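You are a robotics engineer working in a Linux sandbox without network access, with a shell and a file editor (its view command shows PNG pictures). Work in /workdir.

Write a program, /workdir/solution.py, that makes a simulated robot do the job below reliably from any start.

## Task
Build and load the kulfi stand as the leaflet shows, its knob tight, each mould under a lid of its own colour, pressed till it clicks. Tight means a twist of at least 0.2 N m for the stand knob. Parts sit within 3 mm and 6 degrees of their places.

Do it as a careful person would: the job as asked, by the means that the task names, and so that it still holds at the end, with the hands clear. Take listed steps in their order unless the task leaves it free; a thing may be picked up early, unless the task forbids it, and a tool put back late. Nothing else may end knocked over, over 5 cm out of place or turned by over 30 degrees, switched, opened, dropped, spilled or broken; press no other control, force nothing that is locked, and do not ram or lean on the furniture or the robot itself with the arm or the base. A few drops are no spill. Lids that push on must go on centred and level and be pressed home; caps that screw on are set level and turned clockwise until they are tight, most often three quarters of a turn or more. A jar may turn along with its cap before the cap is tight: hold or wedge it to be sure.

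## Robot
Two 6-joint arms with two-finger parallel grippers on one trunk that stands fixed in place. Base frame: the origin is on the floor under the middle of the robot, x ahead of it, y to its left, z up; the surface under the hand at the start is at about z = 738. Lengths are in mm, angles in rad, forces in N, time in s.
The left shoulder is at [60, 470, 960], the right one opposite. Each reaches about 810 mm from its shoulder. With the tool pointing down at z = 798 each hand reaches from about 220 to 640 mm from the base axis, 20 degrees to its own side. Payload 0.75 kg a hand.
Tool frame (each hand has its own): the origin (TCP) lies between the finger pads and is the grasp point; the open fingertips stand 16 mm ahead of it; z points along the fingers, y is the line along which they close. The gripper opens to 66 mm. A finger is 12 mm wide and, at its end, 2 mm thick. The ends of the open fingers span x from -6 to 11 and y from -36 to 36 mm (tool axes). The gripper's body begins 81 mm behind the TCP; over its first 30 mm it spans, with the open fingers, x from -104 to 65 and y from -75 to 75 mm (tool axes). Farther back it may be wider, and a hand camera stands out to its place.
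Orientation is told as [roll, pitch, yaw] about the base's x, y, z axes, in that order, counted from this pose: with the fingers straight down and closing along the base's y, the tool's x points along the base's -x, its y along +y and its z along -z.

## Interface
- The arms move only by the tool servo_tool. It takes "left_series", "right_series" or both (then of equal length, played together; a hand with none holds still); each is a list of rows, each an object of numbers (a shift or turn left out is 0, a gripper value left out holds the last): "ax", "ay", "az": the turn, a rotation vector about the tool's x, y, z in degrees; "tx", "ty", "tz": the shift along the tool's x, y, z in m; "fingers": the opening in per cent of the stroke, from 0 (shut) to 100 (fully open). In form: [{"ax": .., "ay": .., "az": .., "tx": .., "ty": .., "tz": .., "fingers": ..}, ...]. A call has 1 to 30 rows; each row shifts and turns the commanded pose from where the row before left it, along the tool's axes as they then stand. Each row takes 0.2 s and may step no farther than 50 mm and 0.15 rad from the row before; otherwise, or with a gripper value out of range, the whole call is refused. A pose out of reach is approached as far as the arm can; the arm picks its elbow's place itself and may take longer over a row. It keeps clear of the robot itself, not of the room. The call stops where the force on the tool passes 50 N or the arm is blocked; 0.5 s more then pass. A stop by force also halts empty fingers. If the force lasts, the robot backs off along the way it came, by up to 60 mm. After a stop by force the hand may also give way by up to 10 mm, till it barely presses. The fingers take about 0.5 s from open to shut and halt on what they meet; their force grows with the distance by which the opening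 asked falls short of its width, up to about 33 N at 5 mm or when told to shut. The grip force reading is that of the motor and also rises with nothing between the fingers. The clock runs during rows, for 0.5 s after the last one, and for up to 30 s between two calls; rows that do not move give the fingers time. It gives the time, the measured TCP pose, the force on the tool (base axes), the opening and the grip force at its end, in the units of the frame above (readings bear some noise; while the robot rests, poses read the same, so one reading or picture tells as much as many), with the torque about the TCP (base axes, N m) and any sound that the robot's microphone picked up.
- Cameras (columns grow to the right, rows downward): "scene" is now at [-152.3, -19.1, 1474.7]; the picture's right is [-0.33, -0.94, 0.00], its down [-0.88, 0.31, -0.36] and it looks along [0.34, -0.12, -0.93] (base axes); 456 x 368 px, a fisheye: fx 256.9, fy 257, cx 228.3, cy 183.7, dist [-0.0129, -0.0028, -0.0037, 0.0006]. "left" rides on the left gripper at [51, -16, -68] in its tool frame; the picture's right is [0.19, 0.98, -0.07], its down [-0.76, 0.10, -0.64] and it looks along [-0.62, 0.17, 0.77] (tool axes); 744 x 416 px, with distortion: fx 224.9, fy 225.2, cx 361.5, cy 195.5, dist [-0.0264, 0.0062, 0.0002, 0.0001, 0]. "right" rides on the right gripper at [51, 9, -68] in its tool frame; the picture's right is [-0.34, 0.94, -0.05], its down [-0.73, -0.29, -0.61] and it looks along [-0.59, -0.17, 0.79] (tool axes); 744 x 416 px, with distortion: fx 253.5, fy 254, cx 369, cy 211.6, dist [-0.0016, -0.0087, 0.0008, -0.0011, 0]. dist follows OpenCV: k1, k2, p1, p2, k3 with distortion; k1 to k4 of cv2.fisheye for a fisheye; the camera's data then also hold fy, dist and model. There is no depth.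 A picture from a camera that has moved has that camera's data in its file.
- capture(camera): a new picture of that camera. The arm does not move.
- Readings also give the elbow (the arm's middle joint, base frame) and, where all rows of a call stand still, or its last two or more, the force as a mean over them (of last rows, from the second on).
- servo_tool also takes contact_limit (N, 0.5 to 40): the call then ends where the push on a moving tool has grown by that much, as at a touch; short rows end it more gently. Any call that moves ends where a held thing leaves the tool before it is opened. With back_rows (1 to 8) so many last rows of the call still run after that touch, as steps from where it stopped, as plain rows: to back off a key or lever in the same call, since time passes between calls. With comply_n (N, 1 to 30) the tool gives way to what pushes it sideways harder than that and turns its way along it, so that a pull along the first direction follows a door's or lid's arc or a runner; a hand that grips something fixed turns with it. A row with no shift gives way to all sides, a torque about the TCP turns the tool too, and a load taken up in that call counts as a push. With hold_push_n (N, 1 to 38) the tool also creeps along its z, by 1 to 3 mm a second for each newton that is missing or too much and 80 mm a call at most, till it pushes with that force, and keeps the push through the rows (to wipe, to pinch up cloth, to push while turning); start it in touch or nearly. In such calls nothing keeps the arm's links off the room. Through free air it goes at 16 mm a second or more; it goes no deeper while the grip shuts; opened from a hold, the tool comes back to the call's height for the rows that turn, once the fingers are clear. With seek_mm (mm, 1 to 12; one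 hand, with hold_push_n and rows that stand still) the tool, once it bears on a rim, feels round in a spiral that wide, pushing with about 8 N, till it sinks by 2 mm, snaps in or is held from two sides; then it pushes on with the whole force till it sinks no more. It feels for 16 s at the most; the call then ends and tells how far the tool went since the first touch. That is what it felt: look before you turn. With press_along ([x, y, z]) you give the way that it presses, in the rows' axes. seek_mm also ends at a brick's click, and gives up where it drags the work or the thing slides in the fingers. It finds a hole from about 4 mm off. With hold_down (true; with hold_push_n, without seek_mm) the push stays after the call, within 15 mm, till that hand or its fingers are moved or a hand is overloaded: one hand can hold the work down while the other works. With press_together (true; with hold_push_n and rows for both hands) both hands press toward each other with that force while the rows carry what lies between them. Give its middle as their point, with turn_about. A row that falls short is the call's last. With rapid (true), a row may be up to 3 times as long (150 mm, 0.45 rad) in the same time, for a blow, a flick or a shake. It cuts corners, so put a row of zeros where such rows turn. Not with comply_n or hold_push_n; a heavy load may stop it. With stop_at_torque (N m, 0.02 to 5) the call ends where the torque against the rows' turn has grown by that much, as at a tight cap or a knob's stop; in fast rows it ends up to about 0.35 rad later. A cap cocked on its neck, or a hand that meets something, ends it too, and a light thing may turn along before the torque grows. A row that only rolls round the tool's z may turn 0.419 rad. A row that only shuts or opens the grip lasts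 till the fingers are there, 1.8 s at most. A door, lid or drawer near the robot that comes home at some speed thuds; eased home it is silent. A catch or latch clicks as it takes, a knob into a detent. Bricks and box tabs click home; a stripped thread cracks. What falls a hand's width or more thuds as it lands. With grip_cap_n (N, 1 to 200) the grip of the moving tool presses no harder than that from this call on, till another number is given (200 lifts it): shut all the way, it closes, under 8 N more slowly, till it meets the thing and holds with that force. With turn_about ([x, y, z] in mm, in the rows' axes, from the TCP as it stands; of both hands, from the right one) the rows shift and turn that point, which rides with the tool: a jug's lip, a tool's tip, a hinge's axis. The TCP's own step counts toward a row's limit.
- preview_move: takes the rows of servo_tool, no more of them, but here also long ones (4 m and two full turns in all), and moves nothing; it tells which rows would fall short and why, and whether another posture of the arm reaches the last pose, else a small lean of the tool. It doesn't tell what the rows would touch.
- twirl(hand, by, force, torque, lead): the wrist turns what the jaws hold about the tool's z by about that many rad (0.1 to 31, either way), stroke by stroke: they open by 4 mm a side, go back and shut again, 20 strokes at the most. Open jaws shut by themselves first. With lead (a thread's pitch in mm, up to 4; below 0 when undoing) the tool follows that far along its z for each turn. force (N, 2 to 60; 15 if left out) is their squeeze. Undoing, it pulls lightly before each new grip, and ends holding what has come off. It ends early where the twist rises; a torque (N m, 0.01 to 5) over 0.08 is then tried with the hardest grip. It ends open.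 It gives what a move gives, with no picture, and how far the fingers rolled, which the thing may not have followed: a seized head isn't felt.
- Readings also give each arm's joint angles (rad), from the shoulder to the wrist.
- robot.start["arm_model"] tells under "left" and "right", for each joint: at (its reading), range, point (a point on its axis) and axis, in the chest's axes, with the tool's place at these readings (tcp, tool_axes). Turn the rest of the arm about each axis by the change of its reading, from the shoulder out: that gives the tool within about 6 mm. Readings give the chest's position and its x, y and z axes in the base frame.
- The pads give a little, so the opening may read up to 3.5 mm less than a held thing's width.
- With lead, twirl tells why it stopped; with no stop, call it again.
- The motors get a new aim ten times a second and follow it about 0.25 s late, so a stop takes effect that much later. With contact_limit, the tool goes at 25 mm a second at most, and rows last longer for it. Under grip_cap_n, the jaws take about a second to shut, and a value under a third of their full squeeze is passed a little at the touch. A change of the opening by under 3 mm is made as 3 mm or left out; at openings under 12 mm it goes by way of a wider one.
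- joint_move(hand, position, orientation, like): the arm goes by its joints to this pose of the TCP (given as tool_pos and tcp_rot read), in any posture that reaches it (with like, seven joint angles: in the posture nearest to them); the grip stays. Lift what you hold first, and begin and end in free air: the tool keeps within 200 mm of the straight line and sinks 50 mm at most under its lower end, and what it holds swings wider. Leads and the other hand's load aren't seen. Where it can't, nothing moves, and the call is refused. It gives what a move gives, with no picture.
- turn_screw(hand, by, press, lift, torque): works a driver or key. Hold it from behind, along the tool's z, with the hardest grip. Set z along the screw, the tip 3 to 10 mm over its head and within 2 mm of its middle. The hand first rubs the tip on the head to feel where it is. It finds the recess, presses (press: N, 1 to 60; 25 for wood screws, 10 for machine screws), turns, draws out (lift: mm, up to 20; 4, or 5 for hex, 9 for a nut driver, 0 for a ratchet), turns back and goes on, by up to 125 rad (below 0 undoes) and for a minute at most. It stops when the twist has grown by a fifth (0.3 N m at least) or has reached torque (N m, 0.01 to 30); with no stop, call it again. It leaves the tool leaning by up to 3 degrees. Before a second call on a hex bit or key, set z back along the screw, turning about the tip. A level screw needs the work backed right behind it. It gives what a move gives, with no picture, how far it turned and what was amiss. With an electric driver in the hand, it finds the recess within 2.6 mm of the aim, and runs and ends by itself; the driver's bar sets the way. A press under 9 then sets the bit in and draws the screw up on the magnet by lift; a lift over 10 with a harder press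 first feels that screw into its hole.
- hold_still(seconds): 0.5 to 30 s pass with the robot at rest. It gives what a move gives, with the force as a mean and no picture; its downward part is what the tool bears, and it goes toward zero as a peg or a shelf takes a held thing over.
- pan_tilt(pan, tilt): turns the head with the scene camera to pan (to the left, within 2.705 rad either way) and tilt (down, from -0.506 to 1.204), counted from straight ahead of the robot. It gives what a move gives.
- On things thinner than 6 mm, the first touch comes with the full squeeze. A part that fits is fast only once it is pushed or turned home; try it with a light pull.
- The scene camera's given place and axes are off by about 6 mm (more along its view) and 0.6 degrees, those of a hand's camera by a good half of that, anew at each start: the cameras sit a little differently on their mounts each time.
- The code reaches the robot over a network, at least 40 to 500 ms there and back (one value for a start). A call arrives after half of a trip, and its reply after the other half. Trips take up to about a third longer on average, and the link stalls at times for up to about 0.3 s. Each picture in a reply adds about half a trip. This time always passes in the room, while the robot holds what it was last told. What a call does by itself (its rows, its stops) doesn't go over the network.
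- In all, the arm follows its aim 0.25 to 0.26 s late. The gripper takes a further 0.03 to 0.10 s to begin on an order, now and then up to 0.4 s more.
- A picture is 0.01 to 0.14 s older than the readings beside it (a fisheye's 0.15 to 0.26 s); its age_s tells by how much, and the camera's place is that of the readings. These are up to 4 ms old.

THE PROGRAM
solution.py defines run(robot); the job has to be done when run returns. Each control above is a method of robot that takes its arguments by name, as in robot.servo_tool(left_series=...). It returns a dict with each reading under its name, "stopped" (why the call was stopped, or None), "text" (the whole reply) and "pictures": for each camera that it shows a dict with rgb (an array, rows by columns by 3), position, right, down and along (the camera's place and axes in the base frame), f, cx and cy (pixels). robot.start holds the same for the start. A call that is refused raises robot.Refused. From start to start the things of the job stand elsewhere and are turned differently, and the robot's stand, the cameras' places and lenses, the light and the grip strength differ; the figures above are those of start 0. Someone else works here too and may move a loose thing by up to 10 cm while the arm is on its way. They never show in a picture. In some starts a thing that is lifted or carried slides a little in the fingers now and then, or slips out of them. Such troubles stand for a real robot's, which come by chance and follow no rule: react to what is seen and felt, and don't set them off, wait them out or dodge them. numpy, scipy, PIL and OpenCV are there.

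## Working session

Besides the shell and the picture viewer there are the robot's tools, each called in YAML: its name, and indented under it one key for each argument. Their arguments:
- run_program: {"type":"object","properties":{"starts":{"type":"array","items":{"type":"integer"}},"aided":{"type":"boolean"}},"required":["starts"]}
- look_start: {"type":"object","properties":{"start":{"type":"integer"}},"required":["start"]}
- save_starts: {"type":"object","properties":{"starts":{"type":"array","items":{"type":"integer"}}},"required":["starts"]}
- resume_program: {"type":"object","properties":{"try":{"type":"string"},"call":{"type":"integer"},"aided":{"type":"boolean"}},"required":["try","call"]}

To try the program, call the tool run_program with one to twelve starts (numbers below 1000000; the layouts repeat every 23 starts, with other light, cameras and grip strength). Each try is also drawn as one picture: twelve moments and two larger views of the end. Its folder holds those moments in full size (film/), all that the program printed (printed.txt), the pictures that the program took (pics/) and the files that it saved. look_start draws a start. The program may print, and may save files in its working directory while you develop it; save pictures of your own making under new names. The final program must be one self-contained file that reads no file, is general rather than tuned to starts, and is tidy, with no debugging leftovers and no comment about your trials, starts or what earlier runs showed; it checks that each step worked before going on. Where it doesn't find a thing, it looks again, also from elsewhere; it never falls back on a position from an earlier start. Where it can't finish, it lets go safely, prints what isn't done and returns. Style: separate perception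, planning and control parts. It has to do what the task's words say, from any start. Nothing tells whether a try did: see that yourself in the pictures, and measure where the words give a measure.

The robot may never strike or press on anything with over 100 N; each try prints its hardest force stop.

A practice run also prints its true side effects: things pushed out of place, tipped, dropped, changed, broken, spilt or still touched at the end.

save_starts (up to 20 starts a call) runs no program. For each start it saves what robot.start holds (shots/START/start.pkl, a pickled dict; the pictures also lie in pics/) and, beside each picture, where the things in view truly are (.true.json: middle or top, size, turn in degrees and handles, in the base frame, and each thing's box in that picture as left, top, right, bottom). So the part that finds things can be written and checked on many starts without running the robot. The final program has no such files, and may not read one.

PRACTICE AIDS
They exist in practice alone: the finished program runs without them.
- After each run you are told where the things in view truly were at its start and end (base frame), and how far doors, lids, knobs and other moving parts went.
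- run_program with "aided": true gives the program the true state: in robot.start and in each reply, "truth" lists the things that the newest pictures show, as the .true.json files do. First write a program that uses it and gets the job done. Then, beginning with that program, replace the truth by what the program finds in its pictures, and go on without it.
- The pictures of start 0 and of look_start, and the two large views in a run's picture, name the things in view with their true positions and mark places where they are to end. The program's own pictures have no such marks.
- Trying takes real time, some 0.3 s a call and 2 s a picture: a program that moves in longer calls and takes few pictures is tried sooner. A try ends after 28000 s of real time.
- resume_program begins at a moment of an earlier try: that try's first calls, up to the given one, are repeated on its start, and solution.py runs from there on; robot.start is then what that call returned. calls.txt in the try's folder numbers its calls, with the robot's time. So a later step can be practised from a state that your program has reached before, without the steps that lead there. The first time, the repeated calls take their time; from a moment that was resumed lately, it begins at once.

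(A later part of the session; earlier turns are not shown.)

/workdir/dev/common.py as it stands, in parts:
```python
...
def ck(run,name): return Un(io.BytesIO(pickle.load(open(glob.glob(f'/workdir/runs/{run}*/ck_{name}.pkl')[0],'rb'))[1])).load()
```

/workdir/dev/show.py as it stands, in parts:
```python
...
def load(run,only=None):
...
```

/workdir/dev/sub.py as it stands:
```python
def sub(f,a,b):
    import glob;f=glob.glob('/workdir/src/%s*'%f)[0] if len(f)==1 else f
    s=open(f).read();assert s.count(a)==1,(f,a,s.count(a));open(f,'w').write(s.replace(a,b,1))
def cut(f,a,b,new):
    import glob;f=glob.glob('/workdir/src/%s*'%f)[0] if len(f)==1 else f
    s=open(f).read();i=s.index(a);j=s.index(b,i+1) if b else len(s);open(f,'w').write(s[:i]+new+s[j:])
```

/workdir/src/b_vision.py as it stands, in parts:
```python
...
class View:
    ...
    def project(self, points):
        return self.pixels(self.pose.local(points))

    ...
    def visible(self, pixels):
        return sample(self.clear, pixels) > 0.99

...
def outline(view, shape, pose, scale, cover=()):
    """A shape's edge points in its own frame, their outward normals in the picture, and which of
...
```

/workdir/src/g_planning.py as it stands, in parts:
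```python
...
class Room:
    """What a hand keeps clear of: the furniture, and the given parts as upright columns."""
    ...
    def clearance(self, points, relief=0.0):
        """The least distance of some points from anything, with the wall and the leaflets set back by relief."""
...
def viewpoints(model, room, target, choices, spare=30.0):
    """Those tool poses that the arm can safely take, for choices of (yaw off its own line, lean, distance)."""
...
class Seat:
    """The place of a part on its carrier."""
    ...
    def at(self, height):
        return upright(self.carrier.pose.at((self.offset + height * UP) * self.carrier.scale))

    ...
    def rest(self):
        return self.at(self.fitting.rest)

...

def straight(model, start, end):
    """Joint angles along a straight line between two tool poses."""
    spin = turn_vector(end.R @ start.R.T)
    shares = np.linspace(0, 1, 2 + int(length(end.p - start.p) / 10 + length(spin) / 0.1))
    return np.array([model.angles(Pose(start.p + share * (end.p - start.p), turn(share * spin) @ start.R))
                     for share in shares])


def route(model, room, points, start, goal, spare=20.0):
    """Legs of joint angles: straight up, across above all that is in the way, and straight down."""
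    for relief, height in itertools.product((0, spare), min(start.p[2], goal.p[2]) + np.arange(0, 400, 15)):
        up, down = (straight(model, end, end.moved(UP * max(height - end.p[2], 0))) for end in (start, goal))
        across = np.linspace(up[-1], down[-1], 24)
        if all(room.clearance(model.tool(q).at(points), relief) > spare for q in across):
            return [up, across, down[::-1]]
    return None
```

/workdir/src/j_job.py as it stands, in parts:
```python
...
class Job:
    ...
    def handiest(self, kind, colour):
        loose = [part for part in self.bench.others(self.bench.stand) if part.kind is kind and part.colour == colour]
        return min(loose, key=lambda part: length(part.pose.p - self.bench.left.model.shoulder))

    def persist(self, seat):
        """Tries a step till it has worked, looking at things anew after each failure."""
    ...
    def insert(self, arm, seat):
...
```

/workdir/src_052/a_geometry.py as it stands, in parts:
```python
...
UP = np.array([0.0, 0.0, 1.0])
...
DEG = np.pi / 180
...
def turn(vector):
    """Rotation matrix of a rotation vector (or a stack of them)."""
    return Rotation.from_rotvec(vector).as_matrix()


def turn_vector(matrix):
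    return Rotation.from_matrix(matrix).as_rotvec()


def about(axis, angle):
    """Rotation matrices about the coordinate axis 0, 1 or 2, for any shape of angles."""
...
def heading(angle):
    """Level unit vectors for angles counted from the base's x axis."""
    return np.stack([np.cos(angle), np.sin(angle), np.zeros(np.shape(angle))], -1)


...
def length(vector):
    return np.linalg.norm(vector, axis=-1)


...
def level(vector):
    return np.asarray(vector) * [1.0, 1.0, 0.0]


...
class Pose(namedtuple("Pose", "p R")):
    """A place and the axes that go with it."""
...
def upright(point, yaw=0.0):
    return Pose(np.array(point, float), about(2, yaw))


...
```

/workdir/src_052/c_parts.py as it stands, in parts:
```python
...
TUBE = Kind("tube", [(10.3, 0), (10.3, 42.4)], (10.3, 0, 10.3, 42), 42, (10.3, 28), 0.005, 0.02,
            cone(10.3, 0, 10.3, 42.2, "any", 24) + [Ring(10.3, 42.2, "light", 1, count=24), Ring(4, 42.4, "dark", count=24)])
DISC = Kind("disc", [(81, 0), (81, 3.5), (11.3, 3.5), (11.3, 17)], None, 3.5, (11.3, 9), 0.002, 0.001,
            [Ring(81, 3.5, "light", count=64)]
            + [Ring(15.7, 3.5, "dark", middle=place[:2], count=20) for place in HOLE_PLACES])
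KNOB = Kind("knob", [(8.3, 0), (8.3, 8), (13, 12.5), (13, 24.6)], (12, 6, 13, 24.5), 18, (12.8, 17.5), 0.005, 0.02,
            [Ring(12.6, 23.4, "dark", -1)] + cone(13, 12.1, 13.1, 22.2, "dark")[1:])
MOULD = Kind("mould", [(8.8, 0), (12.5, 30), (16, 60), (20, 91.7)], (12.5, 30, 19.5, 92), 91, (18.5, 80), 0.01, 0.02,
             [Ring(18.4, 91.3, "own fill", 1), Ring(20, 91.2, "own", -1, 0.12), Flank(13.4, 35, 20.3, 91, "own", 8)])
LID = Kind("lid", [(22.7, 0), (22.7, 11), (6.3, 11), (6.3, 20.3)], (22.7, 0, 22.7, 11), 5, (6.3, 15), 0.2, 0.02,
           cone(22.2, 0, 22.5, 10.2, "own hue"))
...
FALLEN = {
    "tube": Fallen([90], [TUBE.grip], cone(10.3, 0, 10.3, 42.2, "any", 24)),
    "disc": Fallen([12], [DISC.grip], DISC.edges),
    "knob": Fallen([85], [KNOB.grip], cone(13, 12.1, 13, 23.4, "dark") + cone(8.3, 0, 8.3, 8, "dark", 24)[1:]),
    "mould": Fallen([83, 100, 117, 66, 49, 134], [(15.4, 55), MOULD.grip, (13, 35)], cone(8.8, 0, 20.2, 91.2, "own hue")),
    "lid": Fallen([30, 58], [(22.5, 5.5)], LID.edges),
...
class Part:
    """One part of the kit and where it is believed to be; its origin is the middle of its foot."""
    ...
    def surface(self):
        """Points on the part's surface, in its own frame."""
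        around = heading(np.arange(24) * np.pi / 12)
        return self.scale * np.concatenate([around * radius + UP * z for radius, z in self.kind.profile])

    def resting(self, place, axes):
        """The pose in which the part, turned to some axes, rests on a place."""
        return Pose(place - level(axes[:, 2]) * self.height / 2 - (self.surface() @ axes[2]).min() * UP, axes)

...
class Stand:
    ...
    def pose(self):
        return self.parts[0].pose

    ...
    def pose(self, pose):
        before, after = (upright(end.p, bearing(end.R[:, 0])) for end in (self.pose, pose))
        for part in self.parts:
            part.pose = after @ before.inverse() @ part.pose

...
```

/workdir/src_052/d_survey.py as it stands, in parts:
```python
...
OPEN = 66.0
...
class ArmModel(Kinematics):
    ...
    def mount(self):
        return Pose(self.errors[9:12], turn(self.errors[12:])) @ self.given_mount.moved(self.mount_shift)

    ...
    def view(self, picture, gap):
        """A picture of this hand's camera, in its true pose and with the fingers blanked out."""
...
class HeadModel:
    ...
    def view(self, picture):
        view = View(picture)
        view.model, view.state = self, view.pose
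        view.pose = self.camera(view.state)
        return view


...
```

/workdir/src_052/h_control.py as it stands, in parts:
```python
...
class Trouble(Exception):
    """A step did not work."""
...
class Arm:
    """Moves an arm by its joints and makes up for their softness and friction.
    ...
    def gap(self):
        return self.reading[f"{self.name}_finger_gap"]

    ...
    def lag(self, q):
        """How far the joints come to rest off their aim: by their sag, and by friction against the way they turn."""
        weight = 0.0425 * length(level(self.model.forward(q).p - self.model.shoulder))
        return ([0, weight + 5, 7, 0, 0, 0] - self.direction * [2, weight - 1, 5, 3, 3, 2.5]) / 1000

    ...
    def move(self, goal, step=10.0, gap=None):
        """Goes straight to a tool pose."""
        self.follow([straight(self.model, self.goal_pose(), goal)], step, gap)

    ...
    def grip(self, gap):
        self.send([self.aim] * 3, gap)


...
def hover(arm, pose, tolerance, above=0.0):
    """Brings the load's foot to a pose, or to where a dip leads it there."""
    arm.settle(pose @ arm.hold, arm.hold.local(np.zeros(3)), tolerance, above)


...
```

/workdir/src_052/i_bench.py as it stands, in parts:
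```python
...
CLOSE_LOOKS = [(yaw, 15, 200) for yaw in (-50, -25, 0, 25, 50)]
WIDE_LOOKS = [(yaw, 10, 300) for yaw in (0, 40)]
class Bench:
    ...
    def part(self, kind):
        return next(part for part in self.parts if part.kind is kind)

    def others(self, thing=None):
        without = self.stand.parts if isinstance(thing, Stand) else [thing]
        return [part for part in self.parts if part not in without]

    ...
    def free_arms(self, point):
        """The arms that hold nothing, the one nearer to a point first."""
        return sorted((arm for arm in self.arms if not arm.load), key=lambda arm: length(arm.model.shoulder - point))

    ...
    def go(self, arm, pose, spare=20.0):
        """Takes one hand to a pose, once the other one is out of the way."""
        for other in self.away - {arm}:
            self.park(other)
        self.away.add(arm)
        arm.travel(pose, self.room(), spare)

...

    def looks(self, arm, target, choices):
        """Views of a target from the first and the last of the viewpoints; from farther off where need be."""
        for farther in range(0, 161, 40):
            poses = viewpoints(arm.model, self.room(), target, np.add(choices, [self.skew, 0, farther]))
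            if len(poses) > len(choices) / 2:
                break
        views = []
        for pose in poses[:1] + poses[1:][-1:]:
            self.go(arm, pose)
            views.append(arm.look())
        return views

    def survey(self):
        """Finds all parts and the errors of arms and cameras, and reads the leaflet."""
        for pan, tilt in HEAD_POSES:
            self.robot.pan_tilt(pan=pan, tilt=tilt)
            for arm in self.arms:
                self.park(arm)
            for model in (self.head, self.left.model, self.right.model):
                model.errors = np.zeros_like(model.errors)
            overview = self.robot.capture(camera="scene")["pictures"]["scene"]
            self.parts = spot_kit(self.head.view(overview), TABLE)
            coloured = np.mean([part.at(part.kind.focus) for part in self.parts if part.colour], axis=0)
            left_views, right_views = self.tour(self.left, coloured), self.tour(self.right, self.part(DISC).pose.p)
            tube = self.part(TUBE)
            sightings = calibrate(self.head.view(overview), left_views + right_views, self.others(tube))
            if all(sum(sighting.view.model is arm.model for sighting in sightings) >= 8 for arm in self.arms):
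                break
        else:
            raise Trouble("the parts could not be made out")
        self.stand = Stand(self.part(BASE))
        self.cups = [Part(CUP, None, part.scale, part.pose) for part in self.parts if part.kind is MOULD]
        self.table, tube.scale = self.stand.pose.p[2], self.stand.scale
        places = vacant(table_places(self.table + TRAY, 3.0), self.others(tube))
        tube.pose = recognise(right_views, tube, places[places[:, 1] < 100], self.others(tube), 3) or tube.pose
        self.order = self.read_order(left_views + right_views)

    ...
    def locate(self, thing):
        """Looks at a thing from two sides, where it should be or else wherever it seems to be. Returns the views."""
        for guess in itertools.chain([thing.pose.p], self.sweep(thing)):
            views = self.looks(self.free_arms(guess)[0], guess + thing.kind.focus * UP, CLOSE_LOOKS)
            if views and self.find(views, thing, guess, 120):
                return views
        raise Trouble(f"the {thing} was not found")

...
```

View /workdir/v/a.png

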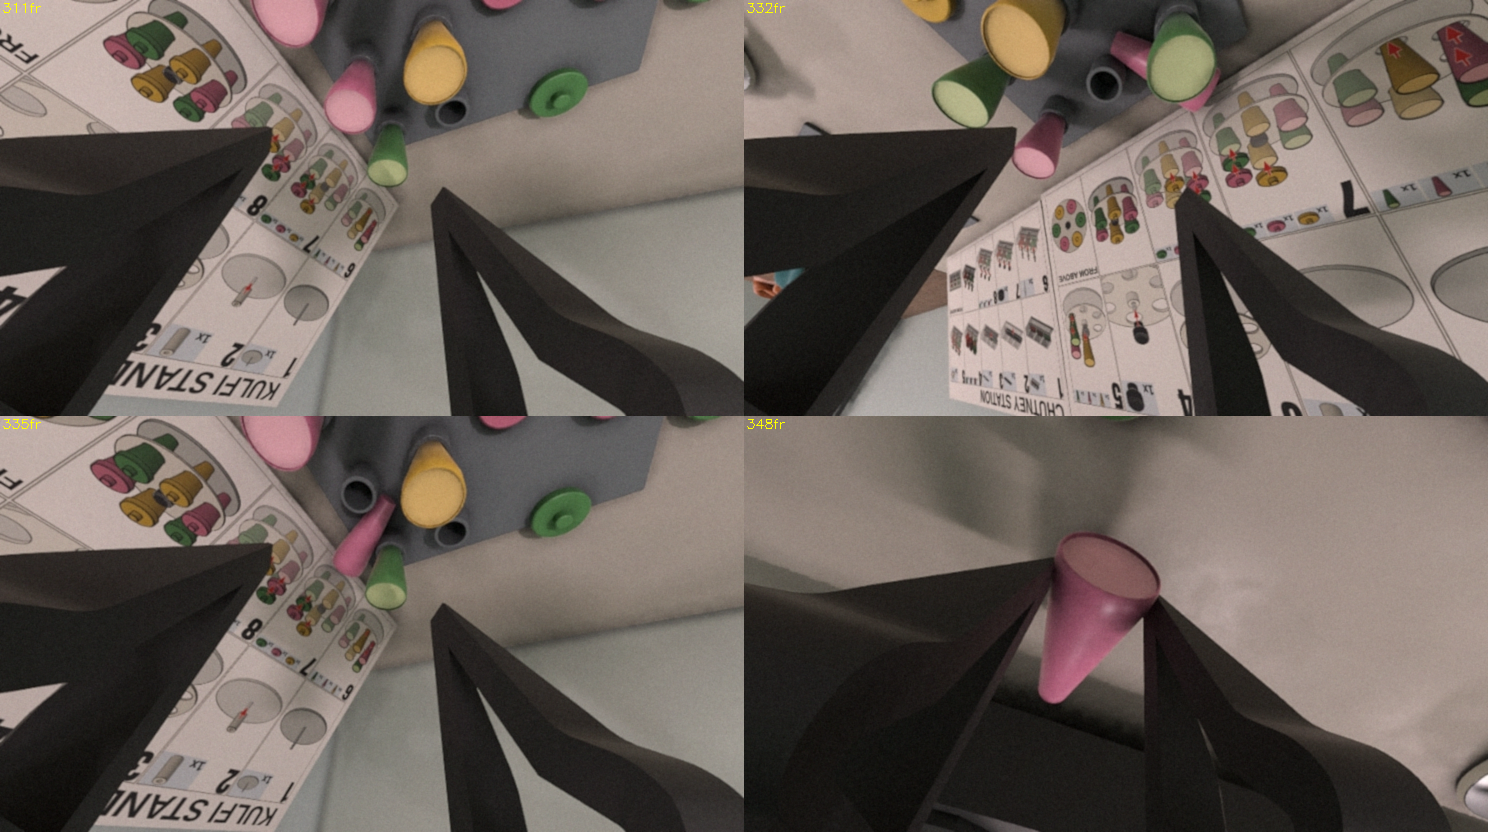

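```bash
cd /workdir/dev && sed -n 1,110p ../src/d_survey.py && cat > fuzz.py <<'E'
"""Kinematic fuzz of locate/fetch/aim with an oracle for perception."""
from common import *
import os,traceback
from multiprocessing import Pool
W={}
def send(s,aims,gap=None,**o):
    for q in aims:
        if (q<s.model.limits[:,0]-.005).any() or (q>s.model.limits[:,1]+.005).any():
            s.goal=s.aim+s.lag(s.aim);raise Trouble('joint limit %s'%np.flatnonzero((q<s.model.limits[:,0]-.005)|(q>s.model.limits[:,1]+.005)))
        s.aim=q
    if len(aims)>150: W['notes'].append('long move %d'%len(aims))
    if gap is not None: s.g=gap or 2*W['part'].grip[0]*W['part'].scale
Arm.send=send;Arm.anchor=lambda s:None;Arm.angles=lambda s:s.goal;Arm.gap=lambda s:getattr(s,'g',OPEN)
Arm.look=lambda s:s.model.view(s.model.first_picture,s.gap())
_l=Arm.look
def look(s):
    v=_l(s);v.pose=s.pose()@s.model.mount();W['looks']+=1;return v
Arm.look=look
def find(s,views,thing,middle,radius,**o):
    if thing is not W['part']: return True
    t=Part(thing.kind,thing.colour,thing.scale,W['true']);seen=[]
    for v in views:
        e=outline(v,t.edges,t.pose,t.scale,s.others(thing));seen+=list(e.exposed&v.visible(v.project(t.pose.at(e.points))))
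    ok=np.mean(seen)>.3 and length(level(t.pose.p-middle))<radius+1
    if ok: thing.pose=t.pose if not W['up'] or thing.pose.R[2,2]<0 else upright(t.at(10.2))
    return ok
Bench.find=find
find_hold=lambda v,p,h:h
is_upturned=lambda v,l:W['up']
_release=release
def release(arm):
    p=arm.load;W['true']=p.pose;W['up']=False
    if p.kind is LID and p.has_fallen: W['true']=upright(level(p.pose.p)+W['table']*UP)
    _release(arm)
enter=lambda arm,mouth,c:(hover(arm,mouth,1),mouth)[1]
def lower(arm,rest): arm.move(rest@arm.hold,5);arm.load.pose=rest
start_thread=screw=lambda arm:None
press=lambda a,s:None
Job.check=lambda *a:None
Job.bring_stand=lambda s:None
_print=print
def print(*a,**k): W['notes'].append(str(a[0]).split(': ')[-1])
RUNS=[r for r in sorted(os.listdir('/workdir/runs')) if r[:3] in('045','050','051','052') and os.path.exists(f'/workdir/runs/{r}/ck_15.pkl')]
def setup(seed):
    rng=np.random.default_rng(seed);run=RUNS[seed%len(RUNS)];k=int(rng.integers(1,16));job,_=ck(run,k);b=job.bench;M=b.stand.parts;b.skew=0
    if k==1: b.stand.pose=ck(run,2)[0].bench.stand.pose
    j=k-1
    seat=Seat(b.part((TUBE,DISC,KNOB)[j]),M[0]) if j<3 else Seat(job.handiest(MOULD,b.order[j-3]),b.part(DISC),job.holes[j-3]) if j<9 else Seat(job.handiest(LID,M[j-5].colour),M[j-5])
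    p=seat.part;home=p.pose.p;mode='moved' if rng.random()<.5 and p.kind is not MOULD else 'fell';up=False
    for _ in range(3000):
        if mode=='moved': pl=home+heading(rng.uniform(0,7))*rng.uniform(40,100)
        else: pl=home+(b.stand.pose.p-home)*max(0,rng.uniform(-.3,.8))+rng.normal(0,45,3)
        pl=level(pl)+(b.table+(7.5 if length(level(pl-home))<60 else 0))*UP;yaw=about(2,rng.uniform(0,7));p.pose=Pose(pl,yaw);up=False
        if mode=='fell':
            if p.kind is LID:
                c=rng.random()
                if c<.3: p.pose=p.resting(pl,yaw@about(1,np.pi));up=True
            elif p.kind is not DISC and (p.kind is MOULD or rng.random()<.7): p.pose=p.resting(pl,yaw@about(1,FALLEN[p.kind.name].tilts[0]*DEG))
        pts=p.pose.at(p.surface())
        if Room(b.table-5,b.others(p)+b.cups).clearance(pts)>(4 if mode=='moved' else 0) and all(length(level(q.pose.p-p.pose.p))>p.radius for q in b.others(p)): break
    W.update(part=p,true=p.pose,up=up,notes=[],looks=0,table=b.table);p.pose=upright(home if mode=='moved' else level(pl+rng.normal(0,30,3))+b.table*UP)
    return job,seat,(seed,run,k,p.kind.name,mode+'-up'*up,W['true'].p.round(),W['true'].R[:,2].round(1))
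def one(seed):
    job,seat,info=setup(seed);t=time.time()
    try: job.persist(seat);ok='ok'
    except Trouble: ok='FAIL'
    except Exception: ok='CRASH '+traceback.format_exc()[-300:]
    return ok,info,dict(Counter(W['notes'])),W['looks'],round(time.time()-t)
if __name__=='__main__':
    seeds=range(int(sys.argv[1]),int(sys.argv[2])) if len(sys.argv)==3 else list(map(int,sys.argv[1].split(',')))
    with Pool(2) as pool: X=pool.map(one,seeds,1)
    _print(sorted(Counter((x[1][3],x[1][4],x[0] if x[0]!='ok' or not x[2] else 'late') for x in X).items()))
    for x in X:
        if x[2] or x[0]!='ok' or x[3]>14: _print(x[0],*x[1],*x[2:])
E
export OMP_NUM_THREADS=1; time timeout 560 python fuzz.py 0 160
```

```text
# ----------------------------------------------------------------------------------------------
# Perception: the survey, which places the parts and finds the errors of arms and cameras
# ----------------------------------------------------------------------------------------------

OPEN = 66.0

# Sections of a finger in the tool frame: z, the span in x, the span in y beyond the opening.
FINGER = [(16, (-2, 7), (0, 3)), (8, (-5, 10), (0, 6)), (0, (-8, 12), (1, 9)), (-16, (-13, 15), (3, 16)),
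          (-36, (-20, 20), (5, 24)), (-58, (-22, 25), (5, 30))]


def finger_points(gap, side):
    return np.array([(x, side * (gap / 2 + y), z) for z, xs, ys in FINGER for x in xs for y in ys], float)


def finger_edges(gap):
    edges = []
    for side in (-1, 1):
        for ends, outward in (([(-2.3, 0.2, 14), (-19.9, 4.95, -36)], (-1, -side, 0)),
                              ([(0, 0, 16.3), (5, 0, 16.3)], (0, -side, 1)),
                              ([(8.7, 3.2, 14), (14.9, 15.6, -16)], (1, 0, 0))):
            edges.append(Line(*np.add(ends, [0, gap / 2, 0]) * [1, side, 1], outward, "dark"))
    return edges


def read_pose(reading, hand):
    axes = Rotation.from_euler("xyz", reading[f"{hand}_tcp_rot"]).as_matrix() @ TOOL_DOWN
    return Pose(np.array(reading[f"{hand}_tool_pos"], float), axes)


class ArmModel(Kinematics):
    """Where an arm's tool and camera truly are when its joints read q."""

    # Likely size of its errors: joint offsets, shift of the shoulder, shift and turn of the camera.
    DOUBTS = np.repeat([0.012, 0.035, 7.0, 0.3, 0.006], 3)

    def __init__(self, start, hand):
        super().__init__(start["arm_model"][hand], np.array(start["chest position"]))
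        self.first_picture = start["pictures"][hand]
        self.given_mount = read_pose(start, hand).inverse() @ View(self.first_picture).pose
        self.mount_shift = np.zeros(3)
        self.errors = np.zeros(len(self.DOUBTS))

    def tool(self, q):
        return self.forward(q + self.errors[:6]).moved(self.errors[6:9])

    def angles(self, pose, **stretch):
        return self.inverse(pose.moved(-self.errors[6:9]), **stretch) - self.errors[:6]

    def mount(self):
        return Pose(self.errors[9:12], turn(self.errors[12:])) @ self.given_mount.moved(self.mount_shift)

    def camera(self, q):
        return self.tool(q) @ self.mount()

    def view(self, picture, gap):
        """A picture of this hand's camera, in its true pose and with the fingers blanked out."""
        view = View(picture)
        view.model, view.state = self, self.inverse(view.pose @ self.given_mount.inverse())
        view.pose = self.mount()
        for side in (-1, 1):
            view.clear[view.hull(finger_points(gap, side), 2)] = 0
        view.pose = self.camera(view.state)
        return view

    def find_mount(self, pictures, read_poses):
        """Places the camera on the hand by where the open fingers show in its pictures."""
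        views = [View(picture) for picture in pictures]
        mounts = [pose.inverse() @ view.pose for pose, view in zip(read_poses, views)]
        self.given_mount = Pose(np.median([mount.p for mount in mounts], axis=0),
                                Rotation.from_matrix([mount.R for mount in mounts]).mean().as_matrix())
        for view in views:
            view.pose = self.given_mount
        edges, origin = finger_edges(OPEN), upright(np.zeros(3))
        shifts = np.concatenate([level_grid(15, 1.0) + z * UP for z in range(-16, 17, 2)])
        best = sum(match_scores(view, edges, origin, 1, shifts, blur=3) for view in views).argmax()
        self.mount_shift = -fit(views, edges, origin.moved(shifts[best]), 1, floor=4, reaches=(8, 5, 3, 2)).pose.p


class HeadModel:
    """Where the scene camera truly is."""

    DOUBTS = np.repeat([7.0, 0.01], 3)

    def __init__(self):
        self.errors = np.zeros(len(self.DOUBTS))

    def camera(self, given):
        return Pose(given.p + self.errors[:3], turn(self.errors[3:]) @ given.R)

    def view(self, picture):
        view = View(picture)
        view.model, view.state = self, view.pose
        view.pose = self.camera(view.state)
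        return view


Sighting = namedtuple("Sighting", "view part points normals pixels")


def in_view(view, part, farthest=480.0):
    local = view.pose.local(part.at(part.kind.focus))
    return length(local) < farthest and local[2] > 0 and np.all(abs(view.pixels(local) / view.centre - 1) < 1.1)


def align(view, parts):
    """Shifts and turns a view's pose till the parts in it match best as a group."""
    shifts = level_grid(75, 3.5)
    turned = [Pose(view.pose.p, about(2, yaw) @ view.pose.R) for yaw in np.array([-5, -2.5, 0, 2.5, 5]) * DEG]
    matches = []
Fitting the pink mould: nothing bears the pink mould.
Fitting the pink mould: nothing bears the pink mould.
Fitting the pink mould: nothing bears the pink mould.
Fitting the pink mould: nothing bears the pink mould.
Fitting the pink mould: nothing bears the pink mould.
Fitting the pink mould: nothing bears the pink mould.
Fitting the pink mould: nothing bears the pink mould.
Fitting the pink mould: nothing bears the pink mould.
Fitting the pink mould: nothing bears the pink mould.
Fitting the pink mould: nothing bears the pink mould.
Fitting the green lid: the green lid cannot be reached.
Fitting the green lid: nothing bears the green lid.
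Fitting the green lid: nothing bears the green lid.
Fitting the green lid: nothing bears the green lid.
Fitting the green lid: nothing bears the green lid.
Fitting the green lid: nothing bears the green lid.
Fitting the green lid: nothing bears the green lid.
Fitting the green lid: nothing bears the green lid.
Fitting the green lid: nothing bears the green lid.
Fitting the green lid: nothing bears the green lid.
Fitting the yellow lid: nothing bears the yellow lid.
Fitting the yellow lid: nothing bears the yellow lid.
Fitting the yellow lid: nothing bears the yellow lid.
Fitting the yellow lid: nothing bears the yellow lid.
Fitting the yellow lid: nothing bears the yellow lid.
Fitting the yellow lid: nothing bears the yellow lid.
Fitting the yellow lid: nothing bears the yellow lid.
Fitting the yellow lid: nothing bears the yellow lid.
Fitting the yellow lid: nothing bears the yellow lid.
Fitting the yellow lid: nothing bears the yellow lid.
Fitting the pink lid: nothing bears the pink lid.
Fitting the pink lid: nothing bears the pink lid.
Fitting the pink lid: nothing bears the pink lid.
Fitting the pink lid: nothing bears the pink lid.
Fitting the pink lid: nothing bears the pink lid.
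Fitting the pink lid: nothing bears the pink lid.
Fitting the pink lid: nothing bears the pink lid.
Fitting the pink lid: nothing bears the pink lid.
Fitting the pink lid: nothing bears the pink lid.
Fitting the pink lid: nothing bears the pink lid.
Fitting the yellow lid: nothing bears the yellow lid.
Fitting the yellow lid: nothing bears the yellow lid.
Fitting the yellow lid: nothing bears the yellow lid.
Fitting the yellow lid: nothing bears the yellow lid.
Fitting the yellow lid: nothing bears the yellow lid.
Fitting the yellow lid: nothing bears the yellow lid.
Fitting the yellow lid: nothing bears the yellow lid.
Fitting the yellow lid: nothing bears the yellow lid.
Fitting the yellow lid: nothing bears the yellow lid.
Fitting the yellow lid: nothing bears the yellow lid.
Fitting the pink mould: nothing bears the pink mould.
Fitting the pink mould: nothing bears the pink mould.
Fitting the pink mould: nothing bears the pink mould.
Fitting the pink mould: nothing bears the pink mould.
Fitting the pink mould: nothing bears the pink mould.
Fitting the pink mould: nothing bears the pink mould.
Fitting the pink mould: nothing bears the pink mould.
Fitting the pink mould: nothing bears the pink mould.
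Fitting the pink mould: nothing bears the pink mould.
Fitting the pink mould: nothing bears the pink mould.
Fitting the green lid: the green lid cannot be reached.
Fitting the green lid: nothing bears the green lid.
Fitting the green lid: nothing bears the green lid.
Fitting the green lid: the green lid was not found.
Fitting the green lid: nothing bears the green lid.
Fitting the green lid: nothing bears the green lid.
Fitting the green lid: nothing bears the green lid.
Fitting the green lid: the green lid was not found.
Fitting the green lid: nothing bears the green lid.
Fitting the green lid: the green lid was not found.
Fitting the knob: nothing bears the knob.
Fitting the knob: nothing bears the knob.
Fitting the knob: nothing bears the knob.
Fitting the knob: nothing bears the knob.
Fitting the knob: nothing bears the knob.
Fitting the knob: nothing bears the knob.
Fitting the knob: nothing bears the knob.
Fitting the knob: nothing bears the knob.
Fitting the knob: nothing bears the knob.
Fitting the knob: nothing bears the knob.
Fitting the pink lid: nothing bears the pink lid.
Fitting the pink lid: nothing bears the pink lid.
Fitting the pink lid: nothing bears the pink lid.
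Fitting the pink lid: nothing bears the pink lid.
Fitting the pink lid: nothing bears the pink lid.
Fitting the pink lid: nothing bears the pink lid.
Fitting the pink lid: nothing bears the pink lid.
Fitting the pink lid: nothing bears the pink lid.
Fitting the pink lid: nothing bears the pink lid.
Fitting the pink lid: nothing bears the pink lid.
Fitting the pink lid: nothing bears the pink lid.
Fitting the pink lid: nothing bears the pink lid.
Fitting the pink lid: nothing bears the pink lid.
Fitting the pink lid: nothing bears the pink lid.
Fitting the pink lid: nothing bears the pink lid.
Fitting the pink lid: nothing bears the pink lid.
Fitting the pink lid: nothing bears the pink lid.
Fitting the pink lid: nothing bears the pink lid.
Fitting the pink lid: nothing bears the pink lid.
Fitting the pink lid: nothing bears the pink lid.
Fitting the knob: nothing bears the knob.
Fitting the knob: the knob cannot be brought to its place.
Fitting the knob: the knob cannot be brought to its place.
Fitting the knob: the knob cannot be brought to its place.
Fitting the knob: the knob cannot be brought to its place.
Fitting the knob: the knob cannot be brought to its place.
Fitting the knob: the knob cannot be brought to its place.
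Fitting the knob: the knob cannot be brought to its place.
Fitting the knob: the knob cannot be brought to its place.
Fitting the knob: the knob cannot be brought to its place.
Fitting the pink lid: nothing bears the pink lid.
Fitting the pink lid: nothing bears the pink lid.
Fitting the pink lid: nothing bears the pink lid.
Fitting the pink lid: nothing bears the pink lid.
Fitting the pink lid: nothing bears the pink lid.
Fitting the pink lid: nothing bears the pink lid.
Fitting the pink lid: nothing bears the pink lid.
Fitting the pink lid: nothing bears the pink lid.
Fitting the pink lid: nothing bears the pink lid.
Fitting the pink lid: nothing bears the pink lid.
Fitting the yellow mould: no grip suits its seat.
Fitting the yellow mould: no grip suits its seat.
Fitting the yellow mould: no grip suits its seat.
Fitting the yellow mould: no grip suits its seat.
Fitting the yellow mould: no grip suits its seat.
Fitting the yellow mould: no grip suits its seat.
Fitting the yellow mould: no grip suits its seat.
Fitting the yellow mould: no grip suits its seat.
Fitting the yellow mould: no grip suits its seat.
Fitting the yellow mould: no grip suits its seat.
Fitting the pink lid: nothing bears the pink lid.
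Fitting the pink lid: nothing bears the pink lid.
Fitting the pink lid: nothing bears the pink lid.
Fitting the pink lid: nothing bears the pink lid.
Fitting the pink lid: nothing bears the pink lid.
Fitting the pink lid: nothing bears the pink lid.
Fitting the pink lid: nothing bears the pink lid.
Fitting the pink lid: nothing bears the pink lid.
Fitting the pink lid: nothing bears the pink lid.
Fitting the pink lid: nothing bears the pink lid.
Fitting the yellow mould: nothing bears the yellow mould.
Fitting the yellow mould: nothing bears the yellow mould.
Fitting the yellow mould: nothing bears the yellow mould.
Fitting the yellow mould: nothing bears the yellow mould.
Fitting the yellow mould: nothing bears the yellow mould.
Fitting the yellow mould: nothing bears the yellow mould.
Fitting the yellow mould: nothing bears the yellow mould.
Fitting the yellow mould: nothing bears the yellow mould.
Fitting the yellow mould: nothing bears the yellow mould.
Fitting the yellow mould: nothing bears the yellow mould.
Fitting the yellow lid: the yellow lid cannot be reached.
Fitting the yellow lid: nothing bears the yellow lid.
Fitting the yellow lid: nothing bears the yellow lid.
Fitting the yellow lid: nothing bears the yellow lid.
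Fitting the yellow lid: nothing bears the yellow lid.
Fitting the yellow lid: nothing bears the yellow lid.
Fitting the yellow lid: nothing bears the yellow lid.
Fitting the yellow lid: nothing bears the yellow lid.
Fitting the yellow lid: nothing bears the yellow lid.
Fitting the yellow lid: nothing bears the yellow lid.
Fitting the tube: nothing bears the tube.
Fitting the tube: nothing bears the tube.
Fitting the tube: the tube was not found.
Fitting the tube: nothing bears the tube.
Fitting the tube: nothing bears the tube.
Fitting the tube: nothing bears the tube.
Fitting the tube: the tube was not found.
Fitting the tube: nothing bears the tube.
Fitting the tube: the tube was not found.
Fitting the tube: nothing bears the tube.
Fitting the green mould: no grip suits its seat.
Fitting the green mould: no grip suits its seat.
Fitting the green mould: no grip suits its seat.
Fitting the green mould: no grip suits its seat.
Fitting the green mould: no grip suits its seat.
Fitting the green mould: no grip suits its seat.
Fitting the green mould: no grip suits its seat.
Fitting the green mould: no grip suits its seat.
Fitting the green mould: no grip suits its seat.
Fitting the green mould: no grip suits its seat.
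Fitting the pink mould: nothing bears the pink mould.
Fitting the pink mould: nothing bears the pink mould.
Fitting the pink mould: nothing bears the pink mould.
Fitting the pink mould: nothing bears the pink mould.
Fitting the pink mould: nothing bears the pink mould.
Fitting the pink mould: nothing bears the pink mould.
Fitting the pink mould: nothing bears the pink mould.
Fitting the pink mould: nothing bears the pink mould.
Fitting the pink mould: nothing bears the pink mould.
Fitting the pink mould: nothing bears the pink mould.
Fitting the green lid: nothing bears the green lid.
Fitting the green lid: nothing bears the green lid.
Fitting the green lid: nothing bears the green lid.
Fitting the green lid: nothing bears the green lid.
Fitting the green lid: nothing bears the green lid.
Fitting the green lid: nothing bears the green lid.
Fitting the green lid: nothing bears the green lid.
Fitting the green lid: nothing bears the green lid.
Fitting the green lid: nothing bears the green lid.
Fitting the green lid: nothing bears the green lid.
Fitting the tube: nothing bears the tube.
Fitting the tube: nothing bears the tube.
Fitting the tube: nothing bears the tube.
Fitting the tube: nothing bears the tube.
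Fitting the tube: nothing bears the tube.
Fitting the tube: nothing bears the tube.
Fitting the tube: nothing bears the tube.
Fitting the tube: nothing bears the tube.
Fitting the tube: nothing bears the tube.
Fitting the tube: nothing bears the tube.
Fitting the pink lid: nothing bears the pink lid.
Fitting the pink lid: the pink lid cannot be reached.
Fitting the pink lid: nothing bears the pink lid.
Fitting the pink lid: the pink lid cannot be reached.
Fitting the pink lid: nothing bears the pink lid.
Fitting the pink lid: the pink lid cannot be reached.
Fitting the pink lid: nothing bears the pink lid.
Fitting the pink lid: the pink lid cannot be reached.
Fitting the pink lid: nothing bears the pink lid.
Fitting the pink lid: the pink lid cannot be reached.
Fitting the yellow mould: nothing bears the yellow mould.
Fitting the yellow mould: nothing bears the yellow mould.
Fitting the yellow mould: nothing bears the yellow mould.
Fitting the yellow mould: nothing bears the yellow mould.
Fitting the yellow mould: nothing bears the yellow mould.
Fitting the yellow mould: nothing bears the yellow mould.
Fitting the yellow mould: nothing bears the yellow mould.
Fitting the yellow mould: nothing bears the yellow mould.
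Fitting the yellow mould: nothing bears the yellow mould.
Fitting the yellow mould: nothing bears the yellow mould.
Fitting the pink lid: nothing bears the pink lid.
Fitting the pink lid: nothing bears the pink lid.
Fitting the pink lid: nothing bears the pink lid.
Fitting the pink lid: nothing bears the pink lid.
Fitting the pink lid: nothing bears the pink lid.
Fitting the pink lid: nothing bears the pink lid.
Fitting the pink lid: nothing bears the pink lid.
Fitting the pink lid: nothing bears the pink lid.
Fitting the pink lid: nothing bears the pink lid.
Fitting the pink lid: nothing bears the pink lid.
Fitting the disc: nothing bears the disc.
Fitting the disc: nothing bears the disc.
Fitting the disc: nothing bears the disc.
Fitting the disc: nothing bears the disc.
Fitting the disc: nothing bears the disc.
Fitting the disc: nothing bears the disc.
Fitting the disc: nothing bears the disc.
Fitting the disc: nothing bears the disc.
Fitting the disc: nothing bears the disc.
Fitting the disc: nothing bears the disc.
Fitting the knob: no grip suits its seat.
Fitting the knob: no grip suits its seat.
Fitting the knob: no grip suits its seat.
Fitting the knob: no grip suits its seat.
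Fitting the knob: no grip suits its seat.
Fitting the knob: no grip suits its seat.
Fitting the knob: no grip suits its seat.
Fitting the knob: no grip suits its seat.
Fitting the knob: no grip suits its seat.
Fitting the knob: no grip suits its seat.
Fitting the yellow lid: nothing bears the yellow lid.
Fitting the yellow lid: nothing bears the yellow lid.
Fitting the yellow lid: nothing bears the yellow lid.
Fitting the yellow lid: nothing bears the yellow lid.
Fitting the yellow lid: nothing bears the yellow lid.
Fitting the yellow lid: nothing bears the yellow lid.
Fitting the yellow lid: nothing bears the yellow lid.
Fitting the yellow lid: nothing bears the yellow lid.
Fitting the yellow lid: nothing bears the yellow lid.
Fitting the yellow lid: nothing bears the yellow lid.
Fitting the pink mould: no grip suits its seat.
Fitting the pink mould: no grip suits its seat.
Fitting the pink mould: no grip suits its seat.
Fitting the pink mould: no grip suits its seat.
Fitting the pink mould: no grip suits its seat.
Fitting the pink mould: no grip suits its seat.
Fitting the pink mould: no grip suits its seat.
Fitting the pink mould: no grip suits its seat.
Fitting the pink mould: no grip suits its seat.
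Fitting the pink mould: no grip suits its seat.
Fitting the pink lid: the pink lid cannot be reached.
Fitting the pink lid: nothing bears the pink lid.
Fitting the pink lid: nothing bears the pink lid.
Fitting the pink lid: nothing bears the pink lid.
Fitting the pink lid: nothing bears the pink lid.
Fitting the pink lid: the pink lid cannot be reached.
Fitting the pink lid: nothing bears the pink lid.
Fitting the pink lid: nothing bears the pink lid.
Fitting the pink lid: nothing bears the pink lid.
Fitting the pink lid: nothing bears the pink lid.
Fitting the yellow lid: nothing bears the yellow lid.
Fitting the yellow lid: nothing bears the yellow lid.
Fitting the yellow lid: nothing bears the yellow lid.
Fitting the yellow lid: nothing bears the yellow lid.
Fitting the yellow lid: nothing bears the yellow lid.
Fitting the yellow lid: nothing bears the yellow lid.
Fitting the yellow lid: nothing bears the yellow lid.
Fitting the yellow lid: nothing bears the yellow lid.
Fitting the yellow lid: nothing bears the yellow lid.
Fitting the yellow lid: nothing bears the yellow lid.
Fitting the yellow mould: no grip suits its seat.
Fitting the yellow mould: no grip suits its seat.
Fitting the yellow mould: no grip suits its seat.
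Fitting the yellow mould: no grip suits its seat.
Fitting the yellow mould: no grip suits its seat.
Fitting the yellow mould: no grip suits its seat.
Fitting the yellow mould: no grip suits its seat.
Fitting the yellow mould: no grip suits its seat.
Fitting the yellow mould: no grip suits its seat.
Fitting the yellow mould: no grip suits its seat.
Fitting the disc: nothing bears the disc.
Fitting the disc: nothing bears the disc.
Fitting the disc: nothing bears the disc.
Fitting the disc: nothing bears the disc.
Fitting the disc: nothing bears the disc.
Fitting the disc: nothing bears the disc.
Fitting the disc: nothing bears the disc.
Fitting the disc: nothing bears the disc.
Fitting the disc: nothing bears the disc.
Fitting the disc: nothing bears the disc.
Fitting the disc: nothing bears the disc.
Fitting the disc: nothing bears the disc.
Fitting the disc: nothing bears the disc.
Fitting the disc: nothing bears the disc.
Fitting the disc: nothing bears the disc.
Fitting the disc: nothing bears the disc.
Fitting the disc: nothing bears the disc.Fitting the pink lid: the pink lid cannot be reached.
Fitting the pink lid: nothing bears the pink lid.
Fitting the pink lid: the pink lid was not found.
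Fitting the pink lid: nothing bears the pink lid.
Fitting the pink lid: nothing bears the pink lid.
Fitting the pink lid: nothing bears the pink lid.
Fitting the pink lid: the pink lid was not found.
Fitting the pink lid: nothing bears the pink lid.
Fitting the pink lid: nothing bears the pink lid.
Fitting the pink lid: nothing bears the pink lid.
Fitting the green lid: nothing bears the green lid.
Fitting the green lid: nothing bears the green lid.
Fitting the green lid: nothing bears the green lid.
Fitting the green lid: nothing bears the green lid.
Fitting the green lid: nothing bears the green lid.
Fitting the green lid: nothing bears the green lid.
Fitting the green lid: nothing bears the green lid.
Fitting the green lid: nothing bears the green lid.
Fitting the green lid: nothing bears the green lid.
Fitting the green lid: nothing bears the green lid.
Fitting the yellow lid: nothing bears the yellow lid.
Fitting the yellow lid: nothing bears the yellow lid.
Fitting the yellow lid: nothing bears the yellow lid.
Fitting the yellow lid: nothing bears the yellow lid.
Fitting the yellow lid: the yellow lid was not found.
Fitting the yellow lid: nothing bears the yellow lid.
Fitting the yellow lid: nothing bears the yellow lid.
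Fitting the yellow lid: nothing bears the yellow lid.
Fitting the yellow lid: nothing bears the yellow lid.
Fitting the yellow lid: nothing bears the yellow lid.
Fitting the green mould: no grip suits its seat.
Fitting the green mould: no grip suits its seat.
Fitting the green mould: no grip suits its seat.
Fitting the green mould: no grip suits its seat.
Fitting the green mould: no grip suits its seat.
Fitting the green mould: no grip suits its seat.
Fitting the green mould: no grip suits its seat.
Fitting the green mould: no grip suits its seat.
Fitting the green mould: no grip suits its seat.
Fitting the green mould: no grip suits its seat.
Fitting the green lid: nothing bears the green lid.
Fitting the green lid: nothing bears the green lid.
Fitting the green lid: nothing bears the green lid.
Fitting the green lid: nothing bears the green lid.
Fitting the green lid: nothing bears the green lid.
Fitting the green lid: the green lid was not found.
Fitting the green lid: nothing bears the green lid.
Fitting the green lid: the green lid was not found.
Fitting the green lid: nothing bears the green lid.
Fitting the green lid: nothing bears the green lid.
Fitting the green lid: the green lid was not found.
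Fitting the green lid: the green lid was not found.
Fitting the green lid: nothing bears the green lid.
Fitting the green lid: the green lid was not found.
Fitting the green lid: nothing bears the green lid.
Fitting the green lid: nothing bears the green lid.
Fitting the green lid: nothing bears the green lid.
Fitting the green lid: the green lid was not found.
Fitting the green lid: nothing bears the green lid.
Fitting the green lid: the green lid was not found.
Fitting the green mould: no grip suits its seat.
Fitting the green mould: no grip suits its seat.
Fitting the green mould: no grip suits its seat.
Fitting the green mould: no grip suits its seat.
Fitting the green mould: no grip suits its seat.
Fitting the green mould: no grip suits its seat.
Fitting the green mould: no grip suits its seat.
Fitting the green mould: no grip suits its seat.
Fitting the green mould: no grip suits its seat.
Fitting the green mould: no grip suits its seat.
Fitting the green lid: nothing bears the green lid.
Fitting the green lid: nothing bears the green lid.
Fitting the green lid: nothing bears the green lid.
Fitting the green lid: nothing bears the green lid.
Fitting the green lid: nothing bears the green lid.
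Fitting the green lid: nothing bears the green lid.
Fitting the green lid: nothing bears the green lid.
Fitting the green lid: nothing bears the green lid.
Fitting the green lid: nothing bears the green lid.
Fitting the green lid: nothing bears the green lid.
Fitting the disc: nothing bears the disc.
Fitting the disc: nothing bears the disc.
Fitting the disc: nothing bears the disc.
Fitting the disc: nothing bears the disc.
Fitting the disc: nothing bears the disc.
Fitting the disc: nothing bears the disc.
Fitting the disc: nothing bears the disc.
Fitting the disc: nothing bears the disc.
Fitting the disc: nothing bears the disc.
Fitting the disc: nothing bears the disc.
Fitting the pink lid: nothing bears the pink lid.
Fitting the pink lid: nothing bears the pink lid.
Fitting the pink lid: nothing bears the pink lid.
Fitting the pink lid: nothing bears the pink lid.
Fitting the pink lid: nothing bears the pink lid.
Fitting the pink lid: nothing bears the pink lid.
Fitting the pink lid: nothing bears the pink lid.
Fitting the pink lid: nothing bears the pink lid.
Fitting the pink lid: nothing bears the pink lid.
Fitting the pink lid: nothing bears the pink lid.
Fitting the tube: nothing bears the tube.
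Fitting the tube: nothing bears the tube.
Fitting the tube: nothing bears the tube.
Fitting the tube: nothing bears the tube.
Fitting the tube: nothing bears the tube.
Fitting the tube: nothing bears the tube.
Fitting the tube: nothing bears the tube.
Fitting the tube: nothing bears the tube.
Fitting the tube: nothing bears the tube.
Fitting the tube: nothing bears the tube.
Fitting the green mould: no grip suits its seat.
Fitting the green mould: no grip suits its seat.
Fitting the green mould: no grip suits its seat.
Fitting the green mould: no grip suits its seat.
Fitting the green mould: no grip suits its seat.
Fitting the green mould: no grip suits its seat.
Fitting the green mould: no grip suits its seat.
Fitting the green mould: no grip suits its seat.
Fitting the green mould: no grip suits its seat.
Fitting the green mould: no grip suits its seat.
Fitting the pink mould: no grip suits its seat.
Fitting the pink mould: no grip suits its seat.
Fitting the pink mould: no grip suits its seat.
Fitting the pink mould: no grip suits its seat.
Fitting the pink mould: no grip suits its seat.
Fitting the pink mould: no grip suits its seat.
Fitting the pink mould: no grip suits its seat.
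Fitting the pink mould: no grip suits its seat.
Fitting the pink mould: no grip suits its seat.
Fitting the pink mould: no grip suits its seat.
Fitting the green lid: nothing bears the green lid.
Fitting the green lid: nothing bears the green lid.
Fitting the green lid: nothing bears the green lid.
Fitting the green lid: nothing bears the green lid.
Fitting the green lid: nothing bears the green lid.
Fitting the green lid: nothing bears the green lid.
Fitting the green lid: nothing bears the green lid.
Fitting the green lid: nothing bears the green lid.
Fitting the green lid: nothing bears the green lid.
Fitting the green lid: nothing bears the green lid.
Fitting the disc: nothing bears the disc.
Fitting the disc: nothing bears the disc.
Fitting the disc: nothing bears the disc.
Fitting the disc: nothing bears the disc.
Fitting the disc: nothing bears the disc.
Fitting the disc: nothing bears the disc.
Fitting the disc: nothing bears the disc.
Fitting the disc: nothing bears the disc.
Fitting the disc: nothing bears the disc.
Fitting the disc: nothing bears the disc.
Fitting the yellow mould: no grip suits its seat.
Fitting the yellow mould: no grip suits its seat.
Fitting the yellow mould: no grip suits its seat.
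Fitting the yellow mould: no grip suits its seat.
Fitting the yellow mould: no grip suits its seat.
Fitting the yellow mould: no grip suits its seat.
Fitting the yellow mould: no grip suits its seat.
Fitting the yellow mould: no grip suits its seat.
Fitting the yellow mould: no grip suits its seat.
Fitting the yellow mould: no grip suits its seat.
Fitting the yellow lid: nothing bears the yellow lid.
Fitting the yellow lid: nothing bears the yellow lid.
Fitting the yellow lid: nothing bears the yellow lid.
Fitting the yellow lid: nothing bears the yellow lid.
Fitting the yellow lid: nothing bears the yellow lid.
Fitting the yellow lid: nothing bears the yellow lid.
Fitting the yellow lid: nothing bears the yellow lid.
real	9m20.009s
user	0m0.251s
sys	0m0.033s
```

```bash
cd /workdir/dev && pkill -f fuzz.py; sed -i 's/^from common import \*/exec(open("\/workdir\/dev\/common.py").read())/' fuzz.py && sed -i 's/^W={}/W={};SKEWS=SKEWS[:4]/' fuzz.py && export OMP_NUM_THREADS=1; time timeout 560 python fuzz.py 0 120 2>&1 | cut -c1-420 | tail -50
```

```text
[(('disc', 'fell', 'ok'), 2), (('disc', 'moved', 'ok'), 6), (('knob', 'fell', 'ok'), 4), (('knob', 'moved', 'ok'), 5), (('lid', 'fell', 'late'), 1), (('lid', 'fell', 'ok'), 25), (('lid', 'fell-up', 'FAIL'), 1), (('lid', 'fell-up', 'ok'), 9), (('lid', 'moved', 'ok'), 17), (('mould', 'fell', 'FAIL'), 3), (('mould', 'fell', 'ok'), 37), (('tube', 'fell', 'ok'), 7), (('tube', 'moved', 'ok'), 3)]
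ok 18 052_start221 14 lid fell [410. 529. 734.] [0. 0. 1.] {'the green lid was not found.': 2} 41 1
FAIL 54 052_start187 5 mould fell [663. 314. 755.] [ 0.3 -1.   0.1] {'the pink mould cannot be reached.': 4} 14 17
FAIL 87 051_start204 10 lid fell-up [291. 199. 757.] [ 0.  0. -1.] {'the green lid cannot be reached.': 4} 14 105
FAIL 88 051_start205 8 mould fell [717. 355. 753.] [-1.  -0.2  0.1] {'the green mould cannot be reached.': 4} 14 18
FAIL 106 051_start204 9 mould fell [436. 468. 744.] [ 1.  -0.1  0.1] {'joint limit [4].': 4} 14 2
real	3m44.994s
user	7m19.715s
sys	0m0.525s
```

```bash
cd /workdir && cat > /tmp/e.py <<'E'
import sys;sys.path.insert(0,'/workdir/dev')
from sub import *
cut('g','def straight(','def route(','''def straight(model, start, end):
    """Joint angles along a straight line between two tool poses, as far as the joints go."""
    spin = turn_vector(end.R @ start.R.T)
    shares = np.linspace(0, 1, 2 + int(length(end.p - start.p) / 10 + length(spin) / 0.1))
    angles = [model.angles(Pose(start.p + share * (end.p - start.p), turn(share * spin) @ start.R)) for share in shares]
    return np.clip(np.unwrap(angles, axis=0), *(model.limits + [0.02, -0.02]).T)


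''')
cut('i','    def looks(','    def survey(','''    def looks(self, arm, target, choices):
        """Views of a target from the first and the last of the viewpoints; where too few of them can be
        taken, from farther off or from more steeply above."""
        room = self.room()
        options = (viewpoints(arm.model, room, target, np.add(choices, [self.skew, -steeper, farther]))
                   for steeper in (0, 20, 40) for farther in range(0, 161, 40))
        poses = max(options, key=lambda poses: min(len(poses), len(choices) // 2 + 1))
        views = []
        for pose in poses[:1] + poses[1:][-1:]:
            self.go(arm, pose)
            views.append(arm.look())
        return views

''')
sub('i','''            views = self.looks(self.free_arms(guess)[0], guess + thing.kind.focus * UP, CLOSE_LOOKS)
''','''            views = self.looks(self.free_arms(guess)[0], thing.pose.at(thing.kind.focus * UP), CLOSE_LOOKS)
''')
E
python /tmp/e.py; cd dev; cat > t50.py <<'E'
from common import *
job,_=ck('052_start185',5);b=job.bench;print(b.left.model.limits.T)
b.go=lambda *a:None
for a in b.arms: a.look=lambda:1
t=time.time();n=0
for ch,z in((CLOSE_LOOKS,10),(CLOSE_LOOKS,100),(WIDE_LOOKS,5)):
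    print()
    for x in (230,260,300,400,550,700,730):
        print(x,*[len(b.looks(b.free_arms(np.array([x,y,750]))[0],np.array([x,y,b.table+z]),ch)) for y in range(-460,581,40)],sep='');n+=27
print((time.time()-t)/n)
E
python t50.py
```

```text
[[-3.05 -1.82  0.03 -3.05 -1.83 -3.05]
 [ 3.05  1.22  3.11  3.05  2.2   3.05]]

230222222222222222222222222100
260222222222222222222222222111
300222222222222222222222222221
400222222222222222222222222221
550222222222222222222222222221
700222222222222222222222222221
730222222222222222222222222221

230222222222222222222222222100
260222222222222222222222222111
300222222222222222222222222221
400222222222222222222222222221
550222222222222222222222222221
700222222222222222222222222221
730222222222222222222222222221

230222222222222222222222222000
260222222222222222222222222010
300222222222222222222222222011
400222222222222222222222222111
550222222222222222222222222111
700222222222222222222222222111
730222222222222222222222222111
0.017687050333309005
```

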